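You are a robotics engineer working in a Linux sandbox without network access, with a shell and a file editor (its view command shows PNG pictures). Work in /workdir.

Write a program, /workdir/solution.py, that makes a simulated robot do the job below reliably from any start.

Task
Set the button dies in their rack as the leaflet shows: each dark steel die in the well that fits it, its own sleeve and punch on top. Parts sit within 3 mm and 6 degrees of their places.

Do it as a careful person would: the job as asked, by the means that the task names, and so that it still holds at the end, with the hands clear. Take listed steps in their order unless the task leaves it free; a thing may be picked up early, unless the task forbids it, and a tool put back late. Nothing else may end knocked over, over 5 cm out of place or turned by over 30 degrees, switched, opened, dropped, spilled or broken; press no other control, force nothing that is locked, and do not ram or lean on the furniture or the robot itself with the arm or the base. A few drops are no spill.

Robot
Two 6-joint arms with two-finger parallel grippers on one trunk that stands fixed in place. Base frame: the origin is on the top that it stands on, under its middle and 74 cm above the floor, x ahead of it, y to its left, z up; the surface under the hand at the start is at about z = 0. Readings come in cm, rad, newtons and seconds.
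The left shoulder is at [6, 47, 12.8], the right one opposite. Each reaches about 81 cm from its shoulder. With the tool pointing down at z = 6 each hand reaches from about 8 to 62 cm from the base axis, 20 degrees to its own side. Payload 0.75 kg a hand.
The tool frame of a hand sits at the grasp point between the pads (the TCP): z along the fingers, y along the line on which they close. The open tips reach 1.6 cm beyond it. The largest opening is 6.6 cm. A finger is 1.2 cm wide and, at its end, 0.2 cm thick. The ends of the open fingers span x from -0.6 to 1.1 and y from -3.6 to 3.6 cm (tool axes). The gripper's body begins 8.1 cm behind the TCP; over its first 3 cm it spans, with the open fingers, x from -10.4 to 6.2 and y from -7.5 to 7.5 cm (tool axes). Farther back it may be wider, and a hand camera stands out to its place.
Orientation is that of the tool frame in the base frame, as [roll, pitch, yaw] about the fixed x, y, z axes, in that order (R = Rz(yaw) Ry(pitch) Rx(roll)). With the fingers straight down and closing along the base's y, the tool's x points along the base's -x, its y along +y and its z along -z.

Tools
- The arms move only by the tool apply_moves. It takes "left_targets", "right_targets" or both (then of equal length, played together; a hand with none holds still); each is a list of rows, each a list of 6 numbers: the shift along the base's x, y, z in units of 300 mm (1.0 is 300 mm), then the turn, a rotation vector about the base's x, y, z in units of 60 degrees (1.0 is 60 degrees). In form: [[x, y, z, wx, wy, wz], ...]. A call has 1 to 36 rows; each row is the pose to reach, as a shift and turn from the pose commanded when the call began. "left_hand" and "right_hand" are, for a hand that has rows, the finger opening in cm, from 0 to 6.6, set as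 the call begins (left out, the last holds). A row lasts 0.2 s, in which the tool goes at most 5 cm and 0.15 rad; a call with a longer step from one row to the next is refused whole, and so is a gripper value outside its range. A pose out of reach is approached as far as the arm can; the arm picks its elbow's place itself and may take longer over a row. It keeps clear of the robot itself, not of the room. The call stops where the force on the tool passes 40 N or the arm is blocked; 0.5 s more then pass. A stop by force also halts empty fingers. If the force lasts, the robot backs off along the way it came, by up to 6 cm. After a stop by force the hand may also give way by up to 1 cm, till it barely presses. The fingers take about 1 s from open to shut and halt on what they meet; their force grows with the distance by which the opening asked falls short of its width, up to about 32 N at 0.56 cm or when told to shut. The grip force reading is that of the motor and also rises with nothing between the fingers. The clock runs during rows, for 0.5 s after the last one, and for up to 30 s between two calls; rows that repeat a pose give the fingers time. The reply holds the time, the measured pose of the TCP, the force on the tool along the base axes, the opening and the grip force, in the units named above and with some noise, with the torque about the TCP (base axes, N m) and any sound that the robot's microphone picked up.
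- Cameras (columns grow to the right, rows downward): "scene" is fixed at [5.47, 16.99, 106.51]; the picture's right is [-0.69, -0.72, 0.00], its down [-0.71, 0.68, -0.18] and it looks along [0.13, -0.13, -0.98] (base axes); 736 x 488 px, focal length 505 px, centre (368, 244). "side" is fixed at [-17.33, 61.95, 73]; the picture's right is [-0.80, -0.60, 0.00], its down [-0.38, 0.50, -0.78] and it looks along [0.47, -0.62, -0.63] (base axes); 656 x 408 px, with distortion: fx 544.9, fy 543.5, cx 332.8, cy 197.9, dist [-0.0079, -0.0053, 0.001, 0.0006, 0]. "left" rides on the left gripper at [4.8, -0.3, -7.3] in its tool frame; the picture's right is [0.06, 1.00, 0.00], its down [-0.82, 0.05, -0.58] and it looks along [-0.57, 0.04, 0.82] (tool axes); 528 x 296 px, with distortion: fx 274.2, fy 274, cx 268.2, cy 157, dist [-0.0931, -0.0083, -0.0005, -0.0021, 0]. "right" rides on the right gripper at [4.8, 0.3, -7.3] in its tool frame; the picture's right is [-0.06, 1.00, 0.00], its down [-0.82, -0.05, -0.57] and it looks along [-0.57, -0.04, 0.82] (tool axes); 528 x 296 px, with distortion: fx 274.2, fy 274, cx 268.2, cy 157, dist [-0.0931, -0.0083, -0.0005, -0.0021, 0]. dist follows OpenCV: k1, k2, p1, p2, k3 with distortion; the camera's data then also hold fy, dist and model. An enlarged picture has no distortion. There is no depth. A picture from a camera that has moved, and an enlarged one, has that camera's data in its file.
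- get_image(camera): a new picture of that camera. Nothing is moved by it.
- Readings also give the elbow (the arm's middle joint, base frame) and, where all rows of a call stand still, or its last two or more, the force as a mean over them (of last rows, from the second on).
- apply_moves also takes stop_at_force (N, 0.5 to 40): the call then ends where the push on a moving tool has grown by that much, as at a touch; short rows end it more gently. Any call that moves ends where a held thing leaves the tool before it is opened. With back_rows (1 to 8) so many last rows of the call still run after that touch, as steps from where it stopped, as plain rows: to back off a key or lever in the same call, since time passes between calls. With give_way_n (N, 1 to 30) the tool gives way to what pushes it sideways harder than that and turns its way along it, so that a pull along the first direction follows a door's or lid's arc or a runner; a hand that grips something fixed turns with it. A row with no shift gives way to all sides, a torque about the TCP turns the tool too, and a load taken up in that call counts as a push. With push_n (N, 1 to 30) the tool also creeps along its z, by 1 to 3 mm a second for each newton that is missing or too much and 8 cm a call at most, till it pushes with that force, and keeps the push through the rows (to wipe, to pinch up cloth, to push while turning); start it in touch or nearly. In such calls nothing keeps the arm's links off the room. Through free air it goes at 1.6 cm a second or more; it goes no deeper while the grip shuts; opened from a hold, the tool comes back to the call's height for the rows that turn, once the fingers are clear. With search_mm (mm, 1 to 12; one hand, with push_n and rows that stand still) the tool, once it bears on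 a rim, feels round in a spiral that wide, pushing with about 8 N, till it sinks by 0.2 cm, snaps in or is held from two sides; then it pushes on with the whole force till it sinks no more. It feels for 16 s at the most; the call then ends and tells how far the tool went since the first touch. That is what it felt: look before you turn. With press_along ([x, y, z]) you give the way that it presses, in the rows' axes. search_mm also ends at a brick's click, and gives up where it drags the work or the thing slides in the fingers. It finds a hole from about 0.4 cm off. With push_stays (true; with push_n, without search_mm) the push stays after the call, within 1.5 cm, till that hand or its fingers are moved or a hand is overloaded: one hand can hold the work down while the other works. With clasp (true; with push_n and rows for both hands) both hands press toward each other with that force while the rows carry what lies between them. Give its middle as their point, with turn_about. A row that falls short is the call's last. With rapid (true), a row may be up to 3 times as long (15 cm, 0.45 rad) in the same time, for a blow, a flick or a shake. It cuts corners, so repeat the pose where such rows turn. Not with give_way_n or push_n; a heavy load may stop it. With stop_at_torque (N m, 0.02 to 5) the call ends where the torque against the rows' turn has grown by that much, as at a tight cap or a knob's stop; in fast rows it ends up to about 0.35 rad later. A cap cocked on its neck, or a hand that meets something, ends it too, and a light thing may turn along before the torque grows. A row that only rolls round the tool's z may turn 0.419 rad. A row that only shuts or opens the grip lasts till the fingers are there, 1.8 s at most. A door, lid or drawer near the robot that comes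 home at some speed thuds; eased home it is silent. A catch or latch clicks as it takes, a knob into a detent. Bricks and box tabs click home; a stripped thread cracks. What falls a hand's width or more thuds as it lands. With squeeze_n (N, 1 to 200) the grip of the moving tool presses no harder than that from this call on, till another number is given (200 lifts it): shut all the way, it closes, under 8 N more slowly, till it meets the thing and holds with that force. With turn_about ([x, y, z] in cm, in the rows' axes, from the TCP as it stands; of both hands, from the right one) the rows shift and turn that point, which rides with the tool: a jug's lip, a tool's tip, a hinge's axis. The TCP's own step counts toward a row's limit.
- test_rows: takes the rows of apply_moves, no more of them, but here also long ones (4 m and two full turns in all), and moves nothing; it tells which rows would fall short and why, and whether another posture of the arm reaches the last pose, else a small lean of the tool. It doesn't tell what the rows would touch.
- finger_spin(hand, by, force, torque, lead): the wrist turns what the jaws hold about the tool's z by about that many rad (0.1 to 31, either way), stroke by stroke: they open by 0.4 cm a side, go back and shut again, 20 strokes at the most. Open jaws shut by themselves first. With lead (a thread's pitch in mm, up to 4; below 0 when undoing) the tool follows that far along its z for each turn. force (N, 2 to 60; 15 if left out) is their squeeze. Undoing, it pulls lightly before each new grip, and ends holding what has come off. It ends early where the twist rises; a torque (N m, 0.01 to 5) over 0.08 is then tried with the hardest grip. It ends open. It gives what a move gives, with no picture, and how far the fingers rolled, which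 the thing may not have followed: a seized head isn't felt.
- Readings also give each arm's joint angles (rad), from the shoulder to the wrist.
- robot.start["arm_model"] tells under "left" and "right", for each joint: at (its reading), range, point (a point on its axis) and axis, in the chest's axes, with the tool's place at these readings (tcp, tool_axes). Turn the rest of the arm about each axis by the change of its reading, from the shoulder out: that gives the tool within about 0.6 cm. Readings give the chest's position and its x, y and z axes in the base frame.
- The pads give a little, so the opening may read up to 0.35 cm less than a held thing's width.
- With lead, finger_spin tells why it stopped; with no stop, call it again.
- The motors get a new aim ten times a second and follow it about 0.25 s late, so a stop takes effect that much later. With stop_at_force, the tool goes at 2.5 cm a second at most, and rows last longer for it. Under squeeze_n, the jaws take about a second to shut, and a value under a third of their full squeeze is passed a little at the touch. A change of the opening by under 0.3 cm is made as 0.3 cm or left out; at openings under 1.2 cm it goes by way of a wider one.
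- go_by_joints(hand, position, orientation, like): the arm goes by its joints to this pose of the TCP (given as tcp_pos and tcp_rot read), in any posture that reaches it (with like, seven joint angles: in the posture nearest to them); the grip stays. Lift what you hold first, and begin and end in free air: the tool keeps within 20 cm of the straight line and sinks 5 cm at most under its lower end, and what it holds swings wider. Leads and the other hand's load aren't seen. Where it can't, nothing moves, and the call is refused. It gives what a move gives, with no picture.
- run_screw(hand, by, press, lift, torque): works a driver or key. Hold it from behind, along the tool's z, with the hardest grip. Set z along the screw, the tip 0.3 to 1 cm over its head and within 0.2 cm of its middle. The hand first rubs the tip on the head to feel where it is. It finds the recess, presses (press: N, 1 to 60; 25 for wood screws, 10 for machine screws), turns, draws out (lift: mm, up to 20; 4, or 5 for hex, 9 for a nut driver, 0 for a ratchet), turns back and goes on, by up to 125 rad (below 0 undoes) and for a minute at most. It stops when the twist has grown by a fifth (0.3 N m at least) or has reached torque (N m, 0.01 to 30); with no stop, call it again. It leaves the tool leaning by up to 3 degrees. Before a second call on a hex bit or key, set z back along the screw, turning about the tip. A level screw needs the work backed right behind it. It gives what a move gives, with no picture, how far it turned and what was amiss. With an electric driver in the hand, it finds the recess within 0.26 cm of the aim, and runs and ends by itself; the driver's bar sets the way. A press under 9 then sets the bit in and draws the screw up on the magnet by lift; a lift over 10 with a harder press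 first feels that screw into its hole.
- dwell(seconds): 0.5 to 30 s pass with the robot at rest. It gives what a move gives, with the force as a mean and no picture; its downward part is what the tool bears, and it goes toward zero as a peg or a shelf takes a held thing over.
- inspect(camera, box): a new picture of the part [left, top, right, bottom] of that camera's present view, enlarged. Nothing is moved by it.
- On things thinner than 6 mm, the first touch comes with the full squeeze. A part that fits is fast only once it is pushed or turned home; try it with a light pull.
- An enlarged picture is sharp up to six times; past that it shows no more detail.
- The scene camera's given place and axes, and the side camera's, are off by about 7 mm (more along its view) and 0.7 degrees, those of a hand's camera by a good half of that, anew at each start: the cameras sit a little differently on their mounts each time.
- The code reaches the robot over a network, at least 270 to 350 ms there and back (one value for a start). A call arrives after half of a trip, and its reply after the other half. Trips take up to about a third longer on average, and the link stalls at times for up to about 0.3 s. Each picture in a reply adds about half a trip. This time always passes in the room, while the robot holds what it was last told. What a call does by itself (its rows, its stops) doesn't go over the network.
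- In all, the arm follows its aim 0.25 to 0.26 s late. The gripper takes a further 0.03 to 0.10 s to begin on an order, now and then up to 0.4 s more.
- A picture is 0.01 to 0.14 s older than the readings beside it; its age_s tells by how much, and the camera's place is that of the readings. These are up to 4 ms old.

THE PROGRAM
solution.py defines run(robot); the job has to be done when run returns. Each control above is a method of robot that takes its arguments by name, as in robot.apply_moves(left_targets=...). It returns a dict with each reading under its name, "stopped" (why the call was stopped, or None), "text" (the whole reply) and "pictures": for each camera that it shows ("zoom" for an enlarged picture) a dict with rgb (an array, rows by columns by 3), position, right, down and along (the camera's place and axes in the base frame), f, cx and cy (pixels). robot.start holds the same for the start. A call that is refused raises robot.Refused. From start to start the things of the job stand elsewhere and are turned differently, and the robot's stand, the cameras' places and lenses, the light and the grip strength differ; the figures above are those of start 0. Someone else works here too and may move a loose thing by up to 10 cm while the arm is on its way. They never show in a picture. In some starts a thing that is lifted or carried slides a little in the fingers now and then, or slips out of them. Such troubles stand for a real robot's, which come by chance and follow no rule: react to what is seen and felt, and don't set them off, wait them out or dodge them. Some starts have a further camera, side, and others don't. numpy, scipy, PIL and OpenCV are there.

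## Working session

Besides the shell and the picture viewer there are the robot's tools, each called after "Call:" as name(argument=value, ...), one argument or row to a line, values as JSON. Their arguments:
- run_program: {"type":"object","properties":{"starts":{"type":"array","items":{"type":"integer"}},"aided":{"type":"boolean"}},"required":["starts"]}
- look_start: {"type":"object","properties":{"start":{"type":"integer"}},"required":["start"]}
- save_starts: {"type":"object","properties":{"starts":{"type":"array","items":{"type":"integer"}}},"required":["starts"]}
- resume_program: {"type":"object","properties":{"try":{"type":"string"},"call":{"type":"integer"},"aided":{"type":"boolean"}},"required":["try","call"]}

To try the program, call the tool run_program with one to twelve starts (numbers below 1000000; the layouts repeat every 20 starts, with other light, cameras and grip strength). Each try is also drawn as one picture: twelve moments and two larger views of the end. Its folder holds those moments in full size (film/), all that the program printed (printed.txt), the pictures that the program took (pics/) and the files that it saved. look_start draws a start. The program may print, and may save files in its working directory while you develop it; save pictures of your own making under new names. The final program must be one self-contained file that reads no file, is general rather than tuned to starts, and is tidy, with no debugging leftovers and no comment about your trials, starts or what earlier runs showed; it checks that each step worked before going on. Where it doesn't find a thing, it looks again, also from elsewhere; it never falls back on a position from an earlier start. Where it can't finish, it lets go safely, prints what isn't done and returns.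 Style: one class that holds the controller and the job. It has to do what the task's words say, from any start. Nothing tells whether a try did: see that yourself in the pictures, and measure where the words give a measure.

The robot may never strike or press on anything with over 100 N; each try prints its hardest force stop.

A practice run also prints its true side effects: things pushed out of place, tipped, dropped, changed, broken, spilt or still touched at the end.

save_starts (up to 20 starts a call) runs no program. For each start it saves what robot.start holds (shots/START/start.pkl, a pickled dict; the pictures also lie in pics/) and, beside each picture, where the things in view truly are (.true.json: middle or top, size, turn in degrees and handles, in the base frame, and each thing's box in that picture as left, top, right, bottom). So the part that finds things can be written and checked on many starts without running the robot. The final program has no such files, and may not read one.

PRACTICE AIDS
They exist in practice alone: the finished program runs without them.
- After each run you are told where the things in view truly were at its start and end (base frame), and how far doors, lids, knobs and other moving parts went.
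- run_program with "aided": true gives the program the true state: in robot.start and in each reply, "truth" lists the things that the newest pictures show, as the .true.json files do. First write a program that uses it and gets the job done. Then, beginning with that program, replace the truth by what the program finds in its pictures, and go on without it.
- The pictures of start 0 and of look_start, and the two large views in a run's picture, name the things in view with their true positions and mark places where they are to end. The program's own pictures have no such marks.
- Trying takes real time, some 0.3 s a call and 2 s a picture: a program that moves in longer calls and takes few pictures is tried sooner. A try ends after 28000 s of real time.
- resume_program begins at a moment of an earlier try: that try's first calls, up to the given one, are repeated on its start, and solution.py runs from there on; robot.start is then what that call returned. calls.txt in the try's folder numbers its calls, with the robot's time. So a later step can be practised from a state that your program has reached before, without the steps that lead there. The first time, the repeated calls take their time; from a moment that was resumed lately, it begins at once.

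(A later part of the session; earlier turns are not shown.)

Call:
run_program(
  starts=[100,101,102,103,104,105,106,107,108,109,111,112],
  aided=true,
)

```text
start 100: the program ran to its end; ended at 776 s after 405 calls; force stops 0; side effects: none; picture: runs/017_start100/film.png
truly, at the start (base frame, cm): tiny button die middle [28.2, 15.7, 2.9], turned 60.0 degrees; tiny die sleeve middle [21.0, -1.6, 2.4], turned -63.0 degrees; tiny die punch middle [41.9, -23.5, 2.6], turned 84.0 degrees; small button die middle [31.0, -29.9, 2.9], turned -74.0 degrees; small die sleeve middle [27.7, 28.6, 2.4], turned 61.0 degrees; small die punch middle [37.3, -22.3, 2.6], turned -116.0 degrees; medium button die middle [21.2, 29.1, 2.9], turned -15.0 degrees; medium die sleeve middle [31.8, -35.5, 2.4], turned -69.0 degrees; medium die punch middle [41.9, 15.0, 2.6], turned -105.0 degrees; large button die middle [22.3, 16.8, 2.9], turned -168.0 degrees; large die sleeve middle [22.9, -27.8, 2.4], turned 113.0 degrees; large die punch middle [37.1, 38.0, 1.8], turned 176.0 degrees; giant button die middle [30.0, -21.4, 2.9], turned -90.0 degrees; giant die sleeve middle [34.2, 22.2, 2.4], turned -15.0 degrees; giant die punch middle [20.7, -19.7, 2.6], turned 87.0 degrees; die rack middle [30.0, -2.0, 2.3], turned -90.0 degrees
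truly, at the end (base frame, cm): tiny button die middle [30.6, 9.3, 3.9], turned 30.0 degrees; tiny die sleeve middle [30.5, 9.3, 5.8], turned -108.0 degrees; tiny die punch middle [30.5, 9.3, 7.1], turned -19.0 degrees; small button die middle [30.6, 4.7, 3.9], turned -45.0 degrees; small die sleeve middle [30.6, 4.6, 5.8], turned -2.0 degrees; small die punch middle [30.6, 4.6, 7.1], turned -71.0 degrees; medium button die middle [30.6, -0.4, 3.9], turned -59.0 degrees; medium die sleeve middle [30.5, -0.4, 5.8], turned 126.0 degrees; medium die punch middle [30.5, -0.4, 7.1], turned -104.0 degrees; large button die middle [30.6, -6.1, 3.9], turned 162.0 degrees; large die sleeve middle [30.6, -6.1, 5.8], turned 157.0 degrees; large die punch middle [30.5, -6.1, 7.1], turned 96.0 degrees; giant button die middle [30.6, -12.3, 3.9], turned -120.0 degrees; giant die sleeve middle [30.5, -12.3, 5.8], turned 61.0 degrees; giant die punch middle [30.5, -12.3, 7.1], turned 118.0 degrees; small t-shirt middle [33.8, -50.0, 3.2], its own corners (two of the hem, then the upper outer ends) [[24.0, -52.9, 0.6], [32.9, -54.2, 0.2], [40.9, -57.2, 0.3], [30.3, -40.6, 0.1]], the middle of its top edge [43.7, -46.5, 1.0], 23% lying open
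114 s: it caught on the rim
381 s: it isn't where it was
All dies, sleeves and punches are in the rack.
calls 405 looks 104 real 994 cpu 45

start 101: the program ran to its end; ended at 989 s after 510 calls; force stops 0; side effects: none; picture: runs/017_start101/film.png
truly, at the start (base frame, cm): tiny button die middle [22.8, 15.5, 2.9], turned 86.0 degrees; tiny die sleeve middle [21.8, 11.1, 2.4], turned -168.0 degrees; tiny die punch middle [23.1, 1.6, 2.6], turned 106.0 degrees; small button die middle [45.0, -29.8, 1.6], turned 92.0 degrees; small die sleeve middle [26.5, 27.2, 2.4], turned -178.0 degrees; small die punch middle [38.1, -22.3, 2.6], turned 159.0 degrees; medium button die middle [20.6, 23.6, 2.9], turned 5.0 degrees; medium die sleeve middle [32.0, -36.1, 2.4], turned -176.0 degrees; medium die punch middle [31.0, 15.5, 2.6], turned 97.0 degrees; large button die middle [40.4, 1.5, 2.9], turned 178.0 degrees; large die sleeve middle [31.5, -28.5, 2.4], turned -107.0 degrees; large die punch middle [37.6, 32.7, 2.6], turned -164.0 degrees; giant button die middle [21.0, -19.4, 2.9], turned -152.0 degrees; giant die sleeve middle [29.4, 33.2, 2.4], turned 107.0 degrees; giant die punch middle [40.7, -36.0, 2.6], turned 88.0 degrees; die rack middle [30.0, -2.0, 2.3], turned -90.0 degrees
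truly, at the end (base frame, cm): tiny button die middle [30.6, 9.3, 3.9], turned 86.0 degrees; tiny die sleeve middle [30.5, 9.3, 5.8], turned 133.0 degrees; tiny die punch middle [30.5, 9.4, 7.1], turned 16.0 degrees; small button die middle [30.6, 4.8, 3.9], turned 119.0 degrees; small die sleeve middle [30.6, 4.8, 5.8], turned 136.0 degrees; small die punch middle [30.6, 4.9, 7.1], turned -156.0 degrees; medium button die middle [30.6, -0.4, 3.9], turned -23.0 degrees; medium die sleeve middle [30.5, -0.3, 5.8], turned 17.0 degrees; medium die punch middle [30.5, -0.3, 7.1], turned 98.0 degrees; large button die middle [30.5, -6.0, 3.9], turned 133.0 degrees; large die sleeve middle [30.5, -6.0, 5.8], turned -62.0 degrees; large die punch middle [30.5, -6.0, 7.1], turned 121.0 degrees; giant button die middle [30.6, -12.2, 3.9], turned -122.0 degrees; giant die sleeve middle [30.6, -12.2, 5.8], turned 122.0 degrees; giant die punch middle [30.6, -12.2, 7.1], turned 163.0 degrees; small t-shirt middle [33.8, -50.0, 3.2], its own corners (two of the hem, then the upper outer ends) [[24.0, -52.9, 0.6], [32.9, -54.2, 0.2], [40.9, -57.2, 0.3], [30.3, -40.6, 0.1]], the middle of its top edge [43.7, -46.5, 1.0], 23% lying open
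117 s: it caught on the rim
148 s: it caught on the rim
771 s: it isn't down in its seat
820 s: the fingers didn't close on it
839 s: the fingers didn't close on it
859 s: the fingers didn't close on it
880 s: the fingers didn't close on it
Not in the rack: tiny punch
calls 510 looks 122 real 1231 cpu 55

start 102: the program ran to its end; ended at 719 s after 385 calls; force stops 0; side effects: none; picture: runs/017_start102/film.png
truly, at the start (base frame, cm): tiny button die middle [42.0, 17.3, 2.9], turned -116.0 degrees; tiny die sleeve middle [22.1, 11.6, 2.4], turned 27.0 degrees; tiny die punch middle [25.1, -18.5, 2.6], turned 110.0 degrees; small button die middle [46.0, -29.5, 1.5], turned 94.0 degrees; small die sleeve middle [21.0, 41.6, 1.6], turned -4.0 degrees; small die punch middle [21.1, 16.9, 2.6], turned 45.0 degrees; medium button die middle [27.8, 34.7, 2.9], turned -52.0 degrees; medium die sleeve middle [33.4, -29.6, 2.4], turned 136.0 degrees; medium die punch middle [39.4, -6.4, 2.6], turned 69.0 degrees; large button die middle [41.9, 5.3, 2.9], turned 96.0 degrees; large die sleeve middle [20.2, -5.1, 2.4], turned -98.0 degrees; large die punch middle [33.9, 36.0, 2.6], turned -74.0 degrees; giant button die middle [31.4, -16.0, 2.9], turned 81.0 degrees; giant die sleeve middle [22.4, 25.8, 2.4], turned -35.0 degrees; giant die punch middle [20.1, -27.5, 2.6], turned 84.0 degrees; die rack middle [30.0, 3.0, 2.3], turned -90.0 degrees
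truly, at the end (base frame, cm): tiny button die middle [30.6, 14.4, 3.9], turned -130.0 degrees; tiny die sleeve middle [30.6, 14.3, 5.8], turned -33.0 degrees; tiny die punch middle [30.6, 14.3, 7.1], turned 93.0 degrees; small button die middle [30.6, 9.8, 3.9], turned 114.0 degrees; small die sleeve middle [30.5, 9.7, 5.8], turned -52.0 degrees; small die punch middle [30.6, 9.7, 7.1], turned 15.0 degrees; medium button die middle [30.5, 4.6, 3.9], turned -111.0 degrees; medium die sleeve middle [30.5, 4.6, 5.8], turned -59.0 degrees; medium die punch middle [30.5, 4.6, 7.1], turned 114.0 degrees; large button die middle [30.6, -1.1, 3.9], turned 81.0 degrees; large die sleeve middle [30.6, -1.1, 5.8], turned -113.0 degrees; large die punch middle [30.5, -1.1, 7.1], turned -135.0 degrees; giant button die middle [30.5, -7.2, 3.9], turned 110.0 degrees; giant die sleeve middle [30.5, -7.2, 5.8], turned -64.0 degrees; giant die punch middle [30.4, -7.2, 7.1], turned 134.0 degrees; small t-shirt middle [33.8, -45.0, 3.2], its own corners (two of the hem, then the upper outer ends) [[24.1, -47.9, 0.6], [32.9, -49.2, 0.2], [40.9, -52.2, 0.3], [30.3, -35.6, 0.1]], the middle of its top edge [43.8, -41.5, 1.0], 23% lying open
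All dies, sleeves and punches are in the rack.
calls 385 looks 100 real 948 cpu 55

start 103: the program ran to its end; ended at 891 s after 452 calls; force stops 0; side effects: none; picture: runs/017_start103/film.png
truly, at the start (base frame, cm): tiny button die middle [24.2, 18.3, 2.9], turned 73.0 degrees; tiny die sleeve middle [36.0, 9.4, 2.4], turned -139.0 degrees; tiny die punch middle [33.8, -15.1, 2.6], turned 77.0 degrees; small button die middle [40.6, -15.9, 1.9], turned -28.0 degrees; small die sleeve middle [15.1, 16.6, 2.4], turned 4.0 degrees; small die punch middle [34.3, -10.0, 2.6], turned -90.0 degrees; medium button die middle [21.9, 30.9, 2.9], turned -9.0 degrees; medium die sleeve middle [22.3, -34.6, 2.4], turned 84.0 degrees; medium die punch middle [30.8, 16.2, 2.6], turned -166.0 degrees; large button die middle [37.1, 0.6, 2.9], turned -16.0 degrees; large die sleeve middle [22.8, -28.7, 2.4], turned 14.0 degrees; large die punch middle [15.9, 26.4, 2.6], turned 88.0 degrees; giant button die middle [19.8, -20.7, 2.9], turned -96.0 degrees; giant die sleeve middle [32.3, 28.1, 2.4], turned -18.0 degrees; giant die punch middle [15.7, -31.5, 2.6], turned 77.0 degrees; die rack middle [25.0, -2.0, 2.3], turned -90.0 degrees
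truly, at the end (base frame, cm): tiny button die middle [25.6, 9.3, 3.9], turned 43.0 degrees; tiny die sleeve middle [25.6, 9.3, 5.8], turned -154.0 degrees; tiny die punch middle [25.6, 9.3, 7.1], turned 72.0 degrees; small button die middle [25.6, 4.8, 3.9], turned 38.0 degrees; small die sleeve middle [25.6, 4.8, 5.8], turned -11.0 degrees; small die punch middle [25.6, 4.8, 7.1], turned -62.0 degrees; medium button die middle [25.6, -0.5, 3.9], turned -52.0 degrees; medium die sleeve middle [25.6, -0.5, 5.8], turned -126.0 degrees; medium die punch middle [25.6, -0.4, 7.1], turned 180.0 degrees; large button die middle [25.6, -6.1, 3.9], turned -15.0 degrees; large die sleeve middle [25.6, -6.2, 5.8], turned 59.0 degrees; large die punch middle [25.6, -6.2, 7.1], turned 59.0 degrees; giant button die middle [25.6, -12.2, 3.9], turned -66.0 degrees; giant die sleeve middle [25.6, -12.2, 5.8], turned 87.0 degrees; giant die punch middle [25.6, -12.2, 7.1], turned 122.0 degrees; small t-shirt middle [28.8, -50.0, 3.2], its own corners (two of the hem, then the upper outer ends) [[19.0, -52.9, 0.6], [27.9, -54.2, 0.2], [35.9, -57.2, 0.3], [25.3, -40.6, 0.1]], the middle of its top edge [38.7, -46.5, 1.0], 23% lying open
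109 s: it caught on the rim
705 s: it isn't down in its seat
719 s: no hand can get at it
756 s: no hand can get at it
826 s: it isn't down in its seat
834 s: no hand can get at it
855 s: the fingers didn't close on it
Not in the rack: tiny sleeve, giant sleeve, tiny punch, giant punch
calls 452 looks 119 real 1178 cpu 100

start 104: the program ran to its end; ended at 829 s after 442 calls; force stops 0; side effects: none; picture: runs/017_start104/film.png
truly, at the start (base frame, cm): tiny button die middle [35.3, 6.9, 2.9], turned -32.0 degrees; tiny die sleeve middle [36.7, -14.0, 2.4], turned -95.0 degrees; tiny die punch middle [39.0, -6.6, 1.1], turned 100.0 degrees; small button die middle [33.4, -32.0, 2.9], turned -113.0 degrees; small die sleeve middle [22.0, 31.8, 2.4], turned -112.0 degrees; small die punch middle [28.1, 16.6, 2.6], turned 32.0 degrees; medium button die middle [16.5, 25.5, 2.9], turned 1.0 degrees; medium die sleeve middle [34.6, -25.1, 2.4], turned 6.0 degrees; medium die punch middle [35.1, 14.1, 2.6], turned -88.0 degrees; large button die middle [36.8, 0.9, 2.9], turned -172.0 degrees; large die sleeve middle [16.0, -10.4, 2.4], turned -35.0 degrees; large die punch middle [34.7, 37.4, 1.8], turned -160.0 degrees; giant button die middle [20.8, -21.5, 2.9], turned -173.0 degrees; giant die sleeve middle [27.6, 23.4, 2.4], turned -25.0 degrees; giant die punch middle [19.0, -30.2, 2.6], turned -37.0 degrees; die rack middle [25.0, -2.0, 2.3], turned -90.0 degrees
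truly, at the end (base frame, cm): tiny button die middle [25.6, 9.3, 3.9], turned -49.0 degrees; tiny die sleeve middle [25.6, 9.3, 5.8], turned -107.0 degrees; tiny die punch middle [25.6, 9.3, 7.1], turned -171.0 degrees; small button die middle [25.6, 4.7, 3.9], turned -53.0 degrees; small die sleeve middle [25.6, 4.8, 5.8], turned -163.0 degrees; small die punch middle [25.6, 4.8, 7.1], turned 2.0 degrees; medium button die middle [25.6, -0.4, 3.9], turned -29.0 degrees; medium die sleeve middle [25.6, -0.4, 5.8], turned 67.0 degrees; medium die punch middle [25.6, -0.4, 7.1], turned -102.0 degrees; large button die middle [25.5, -6.1, 3.9], turned -172.0 degrees; large die sleeve middle [25.5, -6.1, 5.8], turned 25.0 degrees; large die punch middle [25.5, -6.1, 7.1], turned -28.0 degrees; giant button die middle [25.6, -12.3, 3.9], turned -142.0 degrees; giant die sleeve middle [25.5, -12.3, 5.8], turned 48.0 degrees; giant die punch middle [25.5, -12.3, 7.1], turned -7.0 degrees; small t-shirt middle [28.8, -50.0, 3.2], its own corners (two of the hem, then the upper outer ends) [[19.0, -52.9, 0.6], [27.9, -54.2, 0.2], [35.9, -57.2, 0.3], [25.3, -40.6, 0.1]], the middle of its top edge [38.7, -46.5, 1.0], 23% lying open
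70 s: it slipped out of the fingers
All dies, sleeves and punches are in the rack.
calls 442 looks 109 real 1066 cpu 52

start 105: the program ran to its end; ended at 741 s after 384 calls; force stops 0; side effects: none; picture: runs/017_start105/film.png
truly, at the start (base frame, cm): tiny button die middle [44.4, 10.2, 2.9], turned -167.0 degrees; tiny die sleeve middle [26.0, 2.2, 2.4], turned 71.0 degrees; tiny die punch middle [46.9, -9.2, 2.6], turned 31.0 degrees; small button die middle [44.7, -32.8, 2.9], turned 101.0 degrees; small die sleeve middle [44.7, 17.9, 2.4], turned 28.0 degrees; small die punch middle [37.8, -27.2, 2.6], turned 112.0 degrees; medium button die middle [38.3, 19.8, 2.9], turned 164.0 degrees; medium die sleeve middle [25.6, -31.2, 2.4], turned -91.0 degrees; medium die punch middle [26.8, -7.6, 2.6], turned -40.0 degrees; large button die middle [44.7, 2.9, 2.9], turned -174.0 degrees; large die sleeve middle [29.0, -40.1, 2.4], turned -26.0 degrees; large die punch middle [47.5, 32.2, 1.8], turned 178.0 degrees; giant button die middle [32.0, -27.7, 2.9], turned -100.0 degrees; giant die sleeve middle [27.7, 15.7, 2.4], turned -97.0 degrees; giant die punch middle [47.2, -39.6, 2.6], turned -149.0 degrees; die rack middle [35.0, -7.0, 2.3], turned -90.0 degrees
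truly, at the end (base frame, cm): tiny button die middle [35.6, 4.3, 3.9], turned 177.0 degrees; tiny die sleeve middle [35.6, 4.4, 5.8], turned 25.0 degrees; tiny die punch middle [35.6, 4.4, 7.1], turned 45.0 degrees; small button die middle [35.6, -0.3, 3.9], turned 115.0 degrees; small die sleeve middle [35.6, -0.3, 5.8], turned -16.0 degrees; small die punch middle [35.6, -0.2, 7.1], turned 172.0 degrees; medium button die middle [35.6, -5.4, 3.9], turned 118.0 degrees; medium die sleeve middle [35.6, -5.4, 5.8], turned -35.0 degrees; medium die punch middle [35.6, -5.4, 7.1], turned 20.0 degrees; large button die middle [35.6, -11.1, 3.9], turned 156.0 degrees; large die sleeve middle [35.6, -11.0, 5.8], turned 94.0 degrees; large die punch middle [35.6, -11.1, 7.1], turned 168.0 degrees; giant button die middle [35.7, -17.2, 3.9], turned -40.0 degrees; giant die sleeve middle [35.6, -17.2, 5.8], turned -11.0 degrees; giant die punch middle [35.6, -17.2, 7.1], turned -29.0 degrees; small t-shirt middle [38.8, -55.0, 3.2], its own corners (two of the hem, then the upper outer ends) [[29.0, -57.9, 0.6], [37.9, -59.2, 0.2], [45.9, -62.3, 0.3], [35.3, -45.6, 0.1]], the middle of its top edge [48.7, -51.5, 1.0], 23% lying open
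89 s: it caught on the rim
All dies, sleeves and punches are in the rack.
calls 384 looks 102 real 967 cpu 45

start 106: the program ran to its end; ended at 758 s after 382 calls; force stops 0; side effects: none; picture: runs/017_start106/film.png
truly, at the start (base frame, cm): tiny button die middle [44.7, -2.8, 1.3], turned -90.0 degrees; tiny die sleeve middle [22.4, -13.0, 2.4], turned 120.0 degrees; tiny die punch middle [37.9, 16.1, 2.6], turned -137.0 degrees; small button die middle [45.3, -9.1, 1.9], turned 86.0 degrees; small die sleeve middle [43.8, 14.3, 1.8], turned 102.0 degrees; small die punch middle [37.4, -7.0, 2.6], turned 6.0 degrees; medium button die middle [29.5, 33.6, 2.9], turned -176.0 degrees; medium die sleeve middle [26.9, -30.0, 2.4], turned -172.0 degrees; medium die punch middle [22.3, 11.0, 2.6], turned -112.0 degrees; large button die middle [35.2, 24.9, 2.9], turned 109.0 degrees; large die sleeve middle [30.2, -20.7, 2.4], turned 127.0 degrees; large die punch middle [27.1, 26.1, 2.6], turned 23.0 degrees; giant button die middle [41.3, -16.0, 2.9], turned -140.0 degrees; giant die sleeve middle [20.7, 19.9, 2.4], turned -97.0 degrees; giant die punch middle [39.0, -27.1, 2.6], turned -88.0 degrees; die rack middle [30.0, 3.0, 2.3], turned -90.0 degrees
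truly, at the end (base frame, cm): tiny button die middle [44.7, -2.8, 1.3], turned -90.0 degrees; tiny die sleeve middle [22.4, -13.0, 2.4], turned 120.0 degrees; tiny die punch middle [37.9, 16.1, 2.6], turned -137.0 degrees; small button die middle [45.3, -9.1, 1.9], turned 86.0 degrees; small die sleeve middle [43.8, 14.3, 1.8], turned 102.0 degrees; small die punch middle [37.4, -7.0, 2.6], turned 6.0 degrees; medium button die middle [30.6, 4.6, 3.9], turned 125.0 degrees; medium die sleeve middle [30.7, 4.5, 5.8], turned -132.0 degrees; medium die punch middle [30.7, 4.5, 7.1], turned 173.0 degrees; large button die middle [30.6, -1.1, 3.9], turned 51.0 degrees; large die sleeve middle [30.6, -1.1, 5.8], turned 172.0 degrees; large die punch middle [30.6, -1.1, 7.1], turned -21.0 degrees; giant button die middle [30.5, -7.2, 3.9], turned -139.0 degrees; giant die sleeve middle [30.5, -7.2, 5.8], turned -126.0 degrees; giant die punch middle [30.5, -7.2, 7.1], turned -45.0 degrees; small t-shirt middle [34.1, -44.3, 2.7], its own corners (two of the hem, then the upper outer ends) [[24.0, -48.0, 0.5], [32.9, -49.3, 0.2], [41.0, -52.1, 0.4], [30.3, -35.6, 0.1]], the middle of its top edge [43.8, -41.4, 1.0], 23% lying open
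64 s: it isn't where it was
138 s: it isn't where it was
175 s: it isn't where it was
201 s: it isn't where it was
253 s: it isn't where it was
286 s: it isn't where it was
320 s: it isn't where it was
685 s: it isn't where it was
Not in the rack: tiny die, small die, tiny sleeve, small sleeve, tiny punch, small punch
calls 382 looks 80 real 1170 cpu 185

start 107: the program ran to its end; ended at 755 s after 378 calls; force stops 0; side effects: none; picture: runs/017_start107/film.png
truly, at the start (base frame, cm): tiny button die middle [25.7, 18.5, 2.9], turned 148.0 degrees; tiny die sleeve middle [32.6, 8.8, 2.4], turned 34.0 degrees; tiny die punch middle [17.8, -19.7, 2.6], turned -160.0 degrees; small button die middle [34.5, -27.0, 2.9], turned 178.0 degrees; small die sleeve middle [13.7, 36.3, 1.6], turned 2.0 degrees; small die punch middle [35.4, -12.4, 2.6], turned -173.0 degrees; medium button die middle [23.8, 36.8, 1.8], turned 176.0 degrees; medium die sleeve middle [17.5, -29.2, 2.4], turned 45.0 degrees; medium die punch middle [17.1, 8.6, 2.6], turned 2.0 degrees; large button die middle [34.3, -2.0, 2.9], turned -90.0 degrees; large die sleeve middle [23.5, -36.2, 2.4], turned 90.0 degrees; large die punch middle [16.3, 23.0, 2.6], turned -132.0 degrees; giant button die middle [25.0, -21.4, 2.9], turned -90.0 degrees; giant die sleeve middle [35.6, 21.7, 2.4], turned -123.0 degrees; giant die punch middle [33.0, -35.0, 2.6], turned -90.0 degrees; die rack middle [25.0, -2.0, 2.3], turned -90.0 degrees
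truly, at the end (base frame, cm): tiny button die middle [25.6, 9.3, 3.9], turned 118.0 degrees; tiny die sleeve middle [25.6, 9.3, 5.8], turned -56.0 degrees; tiny die punch middle [25.6, 9.4, 7.1], turned -131.0 degrees; small button die middle [25.6, 4.7, 3.9], turned -122.0 degrees; small die sleeve middle [25.6, 4.7, 5.8], turned -15.0 degrees; small die punch middle [25.6, 4.7, 7.1], turned -158.0 degrees; medium button die middle [25.6, -0.4, 3.9], turned -91.0 degrees; medium die sleeve middle [25.6, -0.4, 5.8], turned 75.0 degrees; medium die punch middle [25.6, -0.4, 7.1], turned -73.0 degrees; large button die middle [25.6, -6.1, 3.9], turned 180.0 degrees; large die sleeve middle [25.7, -6.1, 5.8], turned -120.0 degrees; large die punch middle [25.6, -6.1, 7.1], turned -162.0 degrees; giant button die middle [25.6, -12.2, 3.9], turned -60.0 degrees; giant die sleeve middle [25.6, -12.2, 5.8], turned -2.0 degrees; giant die punch middle [25.6, -12.2, 7.1], turned -15.0 degrees; small t-shirt middle [28.8, -50.0, 3.2], its own corners (two of the hem, then the upper outer ends) [[19.0, -52.9, 0.6], [27.9, -54.2, 0.2], [35.9, -57.2, 0.3], [25.3, -40.6, 0.1]], the middle of its top edge [38.7, -46.5, 1.0], 23% lying open
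All dies, sleeves and punches are in the rack.
calls 378 looks 101 real 976 cpu 57

start 108: the program ran to its end; ended at 943 s after 475 calls; force stops 0; side effects: bd punch tiny is still touched; picture: runs/017_start108/film.png
truly, at the start (base frame, cm): tiny button die middle [21.5, 12.1, 2.9], turned -52.0 degrees; tiny die sleeve middle [41.6, 18.6, 2.4], turned 65.0 degrees; tiny die punch middle [41.1, -7.1, 2.6], turned 30.0 degrees; small button die middle [20.8, -15.2, 2.9], turned 17.0 degrees; small die sleeve middle [23.1, 46.9, 1.5], turned -5.0 degrees; small die punch middle [44.2, 9.2, 1.3], turned -92.0 degrees; medium button die middle [20.8, 18.6, 2.9], turned -139.0 degrees; medium die sleeve middle [32.7, -24.8, 2.4], turned -90.0 degrees; medium die punch middle [41.0, 28.7, 2.6], turned 75.0 degrees; large button die middle [38.9, 5.7, 2.9], turned -180.0 degrees; large die sleeve middle [28.2, -18.2, 2.4], turned 170.0 degrees; large die punch middle [30.7, 35.9, 2.6], turned 160.0 degrees; giant button die middle [30.0, -11.4, 2.9], turned -90.0 degrees; giant die sleeve middle [20.3, 28.3, 2.4], turned -169.0 degrees; giant die punch middle [41.3, -17.3, 2.6], turned 137.0 degrees; die rack middle [30.0, 8.0, 2.3], turned -90.0 degrees
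truly, at the end (base frame, cm): tiny button die middle [30.6, 19.3, 3.9], turned -113.0 degrees; tiny die sleeve middle [30.5, 19.3, 5.8], turned 65.0 degrees; tiny die punch middle [21.7, 59.8, 26.7], turned 157.0 degrees; small button die middle [30.6, 14.7, 3.9], turned 32.0 degrees; small die sleeve middle [30.6, 14.7, 5.8], turned -75.0 degrees; small die punch middle [30.6, 14.7, 7.1], turned 20.0 degrees; medium button die middle [30.7, 9.5, 3.9], turned 174.0 degrees; medium die sleeve middle [30.6, 9.5, 5.8], turned 60.0 degrees; medium die punch middle [30.6, 9.5, 7.1], turned 15.0 degrees; large button die middle [30.6, 3.9, 3.9], turned 105.0 degrees; large die sleeve middle [30.6, 3.9, 5.8], turned -162.0 degrees; large die punch middle [30.6, 3.9, 7.1], turned 99.0 degrees; giant button die middle [30.6, -2.3, 3.9], turned -61.0 degrees; giant die sleeve middle [30.6, -2.2, 5.8], turned 162.0 degrees; giant die punch middle [41.3, -17.3, 2.6], turned 137.0 degrees; small t-shirt middle [33.8, -40.0, 3.2], its own corners (two of the hem, then the upper outer ends) [[24.1, -42.9, 0.6], [32.9, -44.2, 0.2], [40.9, -47.2, 0.3], [30.3, -30.6, 0.1]], the middle of its top edge [43.8, -36.5, 1.0], 23% lying open
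98 s: it caught on the rim
598 s: it slipped out of the fingers
840 s: it slipped out of the fingers
903 s: there is no place to put it
903 s: there is no place to put it
903 s: there is no place to put it
903 s: there is no place to put it
903 s: there is no place to put it
903 s: there is no place to put it
903 s: there is no place to put it
903 s: there is no place to put it
903 s: there is no place to put it
903 s: there is no place to put it
903 s: there is no place to put it
903 s: there is no place to put it
903 s: there is no place to put it
903 s: there is no place to put it
903 s: there is no place to put it
903 s: there is no place to put it
903 s: there is no place to put it
903 s: there is no place to put it
903 s: there is no place to put it
903 s: there is no place to put it
Not in the rack: tiny punch, giant punch
calls 475 looks 128 real 1228 cpu 89

start 109: the program ran to its end; ended at 779 s after 404 calls; force stops 0; side effects: none; picture: runs/017_start109/film.png
truly, at the start (base frame, cm): tiny button die middle [22.8, 13.4, 2.9], turned -174.0 degrees; tiny die sleeve middle [38.7, 1.4, 2.4], turned -102.0 degrees; tiny die punch middle [44.1, 4.9, 1.1], turned -35.0 degrees; small button die middle [29.3, -36.5, 2.9], turned -17.0 degrees; small die sleeve middle [27.9, 33.6, 2.4], turned 125.0 degrees; small die punch middle [22.9, -17.0, 2.6], turned -8.0 degrees; medium button die middle [21.2, 32.9, 2.9], turned -148.0 degrees; medium die sleeve middle [24.4, -27.6, 2.4], turned 168.0 degrees; medium die punch middle [31.7, 18.3, 2.6], turned 146.0 degrees; large button die middle [40.3, -10.1, 2.9], turned -21.0 degrees; large die sleeve middle [30.0, -28.2, 2.4], turned -90.0 degrees; large die punch middle [29.4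, 24.7, 2.6], turned -38.0 degrees; giant button die middle [30.0, -21.4, 2.9], turned -90.0 degrees; giant die sleeve middle [41.1, 27.8, 2.4], turned 86.0 degrees; giant die punch middle [38.1, -29.4, 2.6], turned -126.0 degrees; die rack middle [30.0, -2.0, 2.3], turned -90.0 degrees
truly, at the end (base frame, cm): tiny button die middle [30.6, 9.3, 3.9], turned 143.0 degrees; tiny die sleeve middle [30.6, 9.4, 5.8], turned -177.0 degrees; tiny die punch middle [30.6, 9.4, 7.1], turned -126.0 degrees; small button die middle [30.6, 4.7, 3.9], turned 147.0 degrees; small die sleeve middle [30.6, 4.7, 5.8], turned 66.0 degrees; small die punch middle [30.6, 4.8, 7.1], turned 37.0 degrees; medium button die middle [30.6, -0.4, 3.9], turned 153.0 degrees; medium die sleeve middle [30.5, -0.4, 5.8], turned -147.0 degrees; medium die punch middle [30.5, -0.4, 7.1], turned 101.0 degrees; large button die middle [30.6, -6.1, 3.9], turned -7.0 degrees; large die sleeve middle [30.6, -6.1, 5.8], turned -30.0 degrees; large die punch middle [30.6, -6.1, 7.1], turned -83.0 degrees; giant button die middle [30.6, -12.2, 3.9], turned -60.0 degrees; giant die sleeve middle [30.6, -12.3, 5.8], turned 145.0 degrees; giant die punch middle [30.6, -12.3, 7.1], turned -65.0 degrees; small t-shirt middle [33.8, -50.0, 3.2], its own corners (two of the hem, then the upper outer ends) [[24.0, -52.9, 0.6], [32.9, -54.2, 0.2], [40.9, -57.2, 0.3], [30.3, -40.6, 0.1]], the middle of its top edge [43.7, -46.5, 1.0], 23% lying open
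82 s: it caught on the rim
All dies, sleeves and punches are in the rack.
calls 404 looks 106 real 1021 cpu 49

start 111: the program ran to its end; ended at 796 s after 431 calls; force stops 0; side effects: none; picture: runs/017_start111/film.png
truly, at the start (base frame, cm): tiny button die middle [46.7, 21.9, 2.9], turned 8.0 degrees; tiny die sleeve middle [43.6, 2.4, 2.4], turned 175.0 degrees; tiny die punch middle [28.1, -2.4, 2.6], turned -13.0 degrees; small button die middle [27.2, -19.1, 2.9], turned -58.0 degrees; small die sleeve middle [25.6, 24.5, 2.4], turned -114.0 degrees; small die punch middle [27.1, -6.9, 2.6], turned -109.0 degrees; medium button die middle [30.1, 32.6, 2.9], turned -116.0 degrees; medium die sleeve middle [42.0, -19.4, 2.4], turned -176.0 degrees; medium die punch middle [49.1, 16.6, 1.6], turned -134.0 degrees; large button die middle [44.3, 8.0, 2.9], turned -90.0 degrees; large die sleeve middle [35.0, -18.2, 2.4], turned -90.0 degrees; large die punch middle [29.5, 40.5, 2.6], turned -26.0 degrees; giant button die middle [35.0, -11.4, 2.9], turned -90.0 degrees; giant die sleeve middle [45.9, 38.1, 2.4], turned 42.0 degrees; giant die punch middle [43.0, -25.0, 2.6], turned -90.0 degrees; die rack middle [35.0, 8.0, 2.3], turned -90.0 degrees
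truly, at the end (base frame, cm): tiny button die middle [35.6, 19.4, 3.9], turned -66.0 degrees; tiny die sleeve middle [35.5, 19.3, 5.8], turned 104.0 degrees; tiny die punch middle [35.5, 19.4, 7.1], turned -89.0 degrees; small button die middle [35.6, 14.8, 3.9], turned -73.0 degrees; small die sleeve middle [35.6, 14.7, 5.8], turned -164.0 degrees; small die punch middle [35.6, 14.8, 7.1], turned -170.0 degrees; medium button die middle [35.6, 9.5, 3.9], turned -176.0 degrees; medium die sleeve middle [35.6, 9.6, 5.8], turned 121.0 degrees; medium die punch middle [35.6, 9.6, 7.1], turned -126.0 degrees; large button die middle [35.6, 4.0, 3.9], turned -46.0 degrees; large die sleeve middle [35.6, 3.9, 5.8], turned -31.0 degrees; large die punch middle [35.6, 3.9, 7.1], turned -101.0 degrees; giant button die middle [35.6, -2.2, 3.9], turned -62.0 degrees; giant die sleeve middle [35.5, -2.2, 5.8], turned -34.0 degrees; giant die punch middle [35.5, -2.2, 7.1], turned -30.0 degrees; small t-shirt middle [38.8, -40.0, 3.2], its own corners (two of the hem, then the upper outer ends) [[29.0, -42.9, 0.6], [37.9, -44.2, 0.2], [45.9, -47.3, 0.3], [35.3, -30.6, 0.1]], the middle of its top edge [48.7, -36.5, 1.0], 23% lying open
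64 s: it isn't where it was
251 s: it caught on the rim
All dies, sleeves and punches are in the rack.
calls 431 looks 106 real 1041 cpu 52

start 112: the program ran to its end; ended at 833 s after 437 calls; force stops 0; side effects: none; picture: runs/017_start112/film.png
truly, at the start (base frame, cm): tiny button die middle [16.6, 16.6, 2.9], turned 10.0 degrees; tiny die sleeve middle [40.0, -16.9, 1.3], turned -90.0 degrees; tiny die punch middle [28.9, -21.7, 2.6], turned 31.0 degrees; small button die middle [36.8, -29.6, 2.9], turned 151.0 degrees; small die sleeve middle [19.1, 22.7, 2.4], turned 34.0 degrees; small die punch middle [35.1, -7.6, 2.6], turned 147.0 degrees; medium button die middle [23.8, 33.1, 2.9], turned -110.0 degrees; medium die sleeve middle [35.7, -35.7, 2.4], turned 108.0 degrees; medium die punch middle [35.8, 8.9, 2.6], turned 151.0 degrees; large button die middle [34.6, 0.4, 2.9], turned 3.0 degrees; large die sleeve middle [25.0, -28.2, 2.4], turned -90.0 degrees; large die punch middle [30.6, 36.4, 1.8], turned 3.0 degrees; giant button die middle [16.1, -16.9, 2.9], turned -149.0 degrees; giant die sleeve middle [33.0, 24.2, 2.4], turned -90.0 degrees; giant die punch middle [17.3, -30.9, 2.6], turned 77.0 degrees; die rack middle [25.0, -2.0, 2.3], turned -90.0 degrees
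truly, at the end (base frame, cm): tiny button die middle [25.6, 9.4, 3.9], turned -5.0 degrees; tiny die sleeve middle [25.5, 9.4, 5.8], turned -15.0 degrees; tiny die punch middle [25.5, 9.4, 7.1], turned 76.0 degrees; small button die middle [25.6, 4.8, 3.9], turned -167.0 degrees; small die sleeve middle [25.6, 4.8, 5.8], turned 3.0 degrees; small die punch middle [25.5, 4.9, 7.1], turned 176.0 degrees; medium button die middle [25.6, -0.3, 3.9], turned -155.0 degrees; medium die sleeve middle [25.6, -0.4, 5.8], turned -177.0 degrees; medium die punch middle [25.6, -0.4, 7.1], turned 135.0 degrees; large button die middle [25.6, -6.0, 3.9], turned -27.0 degrees; large die sleeve middle [25.6, -6.0, 5.8], turned -45.0 degrees; large die punch middle [25.5, -6.0, 7.1], turned -144.0 degrees; giant button die middle [25.6, -12.1, 3.9], turned 152.0 degrees; giant die sleeve middle [25.6, -12.2, 5.8], turned 46.0 degrees; giant die punch middle [25.6, -12.2, 7.1], turned 106.0 degrees; small t-shirt middle [28.8, -50.0, 3.2], its own corners (two of the hem, then the upper outer ends) [[19.0, -52.9, 0.6], [27.9, -54.2, 0.2], [35.9, -57.2, 0.3], [25.3, -40.6, 0.1]], the middle of its top edge [38.7, -46.5, 1.0], 23% lying open
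204 s: it caught on the rim
All dies, sleeves and punches are in the rack.
calls 437 looks 110 real 1104 cpu 53
```

```bash
cd /workdir; for s in 100 101 103 105 108 109 111 112; do echo "== $s"; grep -B9 -A4 "caught on the rim" runs/017_start$s/trace.txt | cut -c1-175 | grep -v "    run" | head -14; done
```

```text
== 100
  52  100.8   correct l s0.74 [-0.06  0.04  0.05] [-0.18 -0.28 -0.08] [ 0.05 -0.23 -0.04  0.52 -0.33  0.3 ] [-2.87  0.64]
  58  111.6   off [ 0.04 -0.02  0.47] tilt 0.6 rack s0.82 held s0.77 [0.46 0.   0.95] sl-0.6 true[30.6 -0.5  5.5]/0
  59  113.8   sink 1.37 [-0.04  0.09  0.46] [-0.2, 0.6, 10.6]
  60  113.8   off [ 0.    0.02 -0.34] tilt 4.1 rack s0.81 held s0.72 [0.53 0.   0.92] sl3.7 true[30.6 -0.3  4.6]/6
  60  113.8   !! RuntimeError('it caught on the rim') true[30.6 -0.3  4.6]/6
  61  115.8 STEP medium die 3 [27.66  0.25  4.72] 4 true[30.6 -0.4  6.8]/6 real 203
  62  117.7   travel l [27.64 -0.48  8.14] err [-0.07 -0.03  0.47] tilt 4 droop [0.51 0.2 ]
  63  117.7   off [-0.05 -0.19  2.65] tilt 2.2 rack s0.80 held s0.70 [0.48 0.01 0.93] sl5.5 true[30.5 -0.6  7.6]/3
  63  117.7   correct l s0.80 [-0.01  0.05  0.01] [ 0.01 -0.11 -0.06] [ 0.03 -0.25  0.    0.55 -0.38  0.29] [-2.86  0.61]
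== 101
  51  105.9   off [-0.11 -0.37  1.36] tilt 0.7 rack s0.88 held s0.90 [0.12 0.01 0.66] sl0.7 true[30.5 -0.8  6.3]/1
  51  105.9   correct l s0.88 [ 0.06 -0.01  0.11] [-0.21  0.32  0.02] [ 0.37  0.19 -0.15 -1.95  0.81  1.25] [-0.16 -0.96]
  56  114.9   off [-0.    0.03  0.34] tilt 0.2 rack s0.91 held s0.90 [0.12 0.01 0.68] sl0.6 true[30.6 -0.4  5.4]/0
  57  117.1   sink 1.24 [-0.02 -0.09  0.71] [-1.2, 3.1, 7.1]
  58  117.1   off [-0.   -0.05 -0.21] tilt 0.2 rack s0.91 held s0.89 [0.12 0.   0.68] sl0.6 true[30.6 -0.5  4.8]/0
  58  117.1   !! RuntimeError('it caught on the rim') true[30.6 -0.5  4.8]/0
  59  119.2 STEP medium die 3 [30.44 -1.21  4.85] 0 true[30.6 -0.5  7.2]/0 real 257
  60  120.9   travel l [30.44 -1.29  7.93] err [ 0.02  0.09 -0.11] tilt 1 droop [0.39 0.49]
  61  120.9   off [0.   0.07 2.11] tilt 0.3 rack s0.92 held s0.90 [0.12 0.   0.66] sl0.9 true[30.6 -0.4  7.1]/0
  61  120.9   correct l s0.92 [0.01 0.02 0.  ] [-0.03  0.27 -0.04] [ 0.43  0.19 -0.15 -1.99  0.78  1.32] [-0.14 -0.94]
--
  70  136.6   off [-0.02  0.16  0.08] tilt 0.5 rack s0.91 held s0.89 [0.12 0.01 0.67] sl0.6 true[30.6 -0.3  5.1]/0
  75  145.6   off [ 0.04 -0.06  0.55] tilt 0.1 rack s0.92 held s0.90 [0.12 0.   0.67] sl0.7 true[30.7 -0.5  5.6]/0
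  76  148.0   sink 1.45 [-0.05  0.01  0.65] [-0.7, 1.7, 10.7]
== 103
  45   96.5   correct l s0.81 [-0.01 -0.02  0.14] [0.1  0.07 0.04] [ 0.26  0.24 -0.06 -1.32 -0.8  -2.23] [-1.06  0.52]
  51  107.2   off [0.02 0.   0.06] tilt 0.2 rack s0.84 held s0.83 [0.13 0.01 1.06] sl-0.9 true[25.6 -0.5  5.1]/0
  52  109.2   sink 0.96 [-0.01 -0.02  0.4 ] [0.8, -0.8, -0.4]
  53  109.2   off [ 0.03 -0.03 -0.49] tilt 0.2 rack s0.83 held s0.80 [0.13 0.01 1.06] sl-0.7 true[25.6 -0.5  4.5]/0
  53  109.2   !! RuntimeError('it caught on the rim') true[25.6 -0.5  4.5]/0
  54  111.2 STEP medium die 3 [24.86  0.11  4.56] 0 true[25.6 -0.5  6.8]/0 real 233
  55  112.8   travel l [24.87 -0.01  8.32] err [-0.03  0.01 -0.05] tilt 1 droop [0.51 0.31]
  56  112.8   off [ 0.   -0.06  2.2 ] tilt 0.5 rack s0.83 held s0.81 [0.14 0.01 1.04] sl-0.5 true[25.6 -0.5  7.2]/0
  56  112.8   correct l s0.83 [-0.04  0.06 -0.03] [ 0.22  0.02 -0.01] [ 0.21  0.22 -0.05 -1.31 -0.89 -2.28] [-1.08  0.5 ]
== 105
  37   79.2   off [-0.03  0.14  0.14] tilt 0.7 rack s0.80 held s0.80 [0.27 0.   0.91] sl-0.1 true[35.6  4.4  5.1]/0
  39   82.0   off [ 0.1  -0.14  0.68] tilt 0.5 rack s0.81 held s0.79 [0.27 0.   0.89] sl0.1 true[35.7  4.2  5.6]/1
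  42   86.9   off [ 0.01 -0.05  0.63] tilt 0.1 rack s0.80 held s0.79 [ 0.27 -0.    0.89] sl0.1 true[35.6  4.3  5.6]/0
  43   89.4   sink 1.53 [0.01 0.2  0.42] [-1.0, 3.1, 10.3]
  44   89.4   off [ 0.02 -0.   -0.32] tilt 8.4 rack s0.76 held s0.73 [0.36 0.01 0.83] sl8.9 true[35.6  4.5  4.6]/9
  44   89.4   !! RuntimeError('it caught on the rim') true[35.6  4.5  4.6]/9
  45   91.7 STEP tiny die 4 [35.75  5.45  4.75] 8 true[35.6  4.5  6.9]/9 real 203
  46   93.8   travel l [35.7   4.75  8.01] err [ 0.03 -0.07  0.26] tilt 9 droop [0.15 0.56]
  47   93.8   off [ 0.03 -0.12  2.46] tilt 0.8 rack s0.80 held s0.71 [0.37 0.   0.81] sl9.3 true[35.6  4.3  7.4]/1
  47   93.8   correct l s0.80 [0.04 0.01 0.04] [-0.17 -0.22  0.1 ] [-0.01 -0.06  0.09  0.21  1.06 -1.63] [0.45 0.8 ]
== 108
  36   90.4   off [-0.14  0.02  0.37] tilt 0.5 rack s0.83 held s0.85 [0.29 0.   0.89] sl0.4 true[30.5 19.3  5.3]/0
  39   95.4   off [ 0.02 -0.04  0.46] tilt 0.2 rack s0.84 held s0.83 [0.28 0.   0.9 ] sl0.5 true[30.6 19.3  5.4]/0
  40   97.8   sink 1.36 [0.   0.11 0.6 ] [-5.7, 5.2, 20.6]
  41   97.8   off [ 0.    0.02 -0.24] tilt 2.2 rack s0.84 held s0.76 [ 0.33 -0.01  0.86] sl2.4 true[30.6 19.4  4.8]/4
  41   97.8   !! RuntimeError('it caught on the rim') true[30.6 19.4  4.8]/4
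  42  100.0 STEP tiny die 4 [30.59 20.5   4.86] 2 true[30.6 19.3  7.4]/3 real 232
  43  101.8   travel l [30.56 20.01  8.1 ] err [ 0.1  -0.   -0.08] tilt 2 droop [0.51 0.19]
  44  101.8   off [ 0.15 -0.08  2.15] tilt 1.2 rack s0.87 held s0.84 [ 0.32 -0.01  0.83] sl3.5 true[30.7 19.3  7.1]/2
  44  101.8   correct l s0.87 [-0.01  0.03  0.02] [-0.05 -0.01  0.13] [ 0.11 -0.1  -0.1  -0.47  0.11 -0.34] [-0.11  0.73]
== 109
  27   73.2   travel l [30.19  9.35  8.27] err [ 0.06 -0.08 -0.19] tilt 0 droop [0.07 0.59]
  28   73.2   off [ 0.05 -0.01  2.12] tilt 1.3 rack s0.89 held s0.89 [0.15 0.   0.89] sl-0.1 true[30.7  9.3  7. ]/1
  28   73.2   correct l s0.89 [-0.05 -0.03  0.13] [-0.45  0.18 -0.07] [ 0.15  0.23  0.12 -4.82 -0.97  2.98] [-1.62 -1.03]
  32   80.0   off [ 0.02 -0.04  0.4 ] tilt 0.4 rack s0.88 held s0.88 [ 0.15 -0.    0.92] sl-0.2 true[30.6  9.3  5.4]/0
  33   82.3   sink 1.30 [-0.04  0.09  0.56] [-2.9, 3.5, 14.5]
  34   82.3   off [-0.01 -0.06 -0.26] tilt 7.1 rack s0.88 held s0.86 [ 0.23 -0.01  0.8 ] sl7.3 true[30.6  9.5  4.7]/7
  34   82.3   !! RuntimeError('it caught on the rim') true[30.6  9.5  4.7]/7
  35   84.5 STEP tiny die 4 [30.12  9.58  4.86] 7 true[30.7  9.3  7.2]/7 real 197
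  36   86.4   travel l [30.19  9.14  8.01] err [ 0.03 -0.03  0.13] tilt 7 droop [0.07 0.59]
  37   86.4   off [ 0.05 -0.04  2.27] tilt 1.1 rack s0.88 held s0.80 [ 0.23 -0.01  0.8 ] sl7.8 true[30.6  9.3  7.2]/1
  37   86.4   correct l s0.88 [-0.02 -0.01  0.12] [-0.26  0.31 -0.08] [ 0.19  0.27  0.1  -4.9  -1.    3.07] [-1.63 -1.02]
== 111
 132  241.4   off [-0.05 -0.11  0.4 ] tilt 0.9 rack s0.78 held s0.84 [ 0.35 -0.01  0.86] sl-0.7 true[35.6 -2.3  5.4]/0
 136  248.2   off [0.1  0.07 0.6 ] tilt 0.8 rack s0.78 held s0.83 [ 0.35 -0.01  0.86] sl-0.6 true[35.7 -2.1  5.6]/0
 137  250.7   sink 1.50 [-0.09 -0.03  0.46] [-1.1, -2.0, 9.8]
 138  250.7   off [-0.04 -0.05 -0.32] tilt 3.1 rack s0.77 held s0.62 [0.5  0.01 0.77] sl2.1 true[35.6 -2.2  4.7]/7
 138  250.7   !! RuntimeError('it caught on the rim') true[35.6 -2.2  4.7]/7
 139  252.9 STEP giant die 3 [33.95 -1.42  4.74] 3 true[35.6 -2.3  6.7]/7 real 394
 140  254.7   travel r [33.96 -0.81  8.  ] err [0.04 0.07 0.4 ] tilt 2 droop [0.13 0.65]
 141  254.7   off [0.08 0.33 2.47] tilt 4.9 rack s0.79 held s0.76 [0.4  0.01 0.85] sl6.4 true[35.7 -2.   7.5]/5
 141  254.7   correct r s0.79 [ 0.01 -0.02  0.02] [-0.16  0.08 -0.07] [-0.27 -0.18 -0.16  3.81 -0.43  2.09] [-1.19  0.21]
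== 112
  97  196.8   off [-0.15 -0.23  0.24] tilt 1.4 rack s0.66 held s0.70 [ 0.56 -0.01  0.79] sl0.5 true[ 25.4 -12.4   5.3]/1
 100  201.7   off [0.03 0.03 0.47] tilt 1.1 rack s0.66 held s0.70 [ 0.56 -0.01  0.79] sl0.4 true[ 25.6 -12.1   5.5]/0
 101  204.0   sink 1.37 [ 0.04 -0.1   0.47] [-1.0, -5.1, 8.5]
 102  204.0   off [ 0.03  0.01 -0.39] tilt 3.9 rack s0.65 held s0.69 [ 0.6  -0.    0.78] sl5.0 true[ 25.6 -12.3   4.6]/5
 102  204.0   !! RuntimeError('it caught on the rim') true[ 25.6 -12.3   4.6]/5
 103  206.1 STEP giant die 3 [ 24.64 -12.48   4.68] 4 true[ 25.7 -12.2   7.1]/6 real 347
 104  207.8   travel r [ 24.53 -11.7    7.97] err [-0.03 -0.05  0.06] tilt 5 droop [0.2 1. ]
 105  207.8   off [-0.04  0.02  2.22] tilt 1.7 rack s0.68 held s0.69 [0.56 0.   0.8 ] sl7.0 true[ 25.5 -12.2   7.3]/2
 105  207.8   correct r s0.68 [0.01 0.03 0.07] [ 0.3   0.32 -0.09] [ 0.54 -0.15 -0.06 -2.    1.77 -0.3 ] [-0.6   0.27]
```

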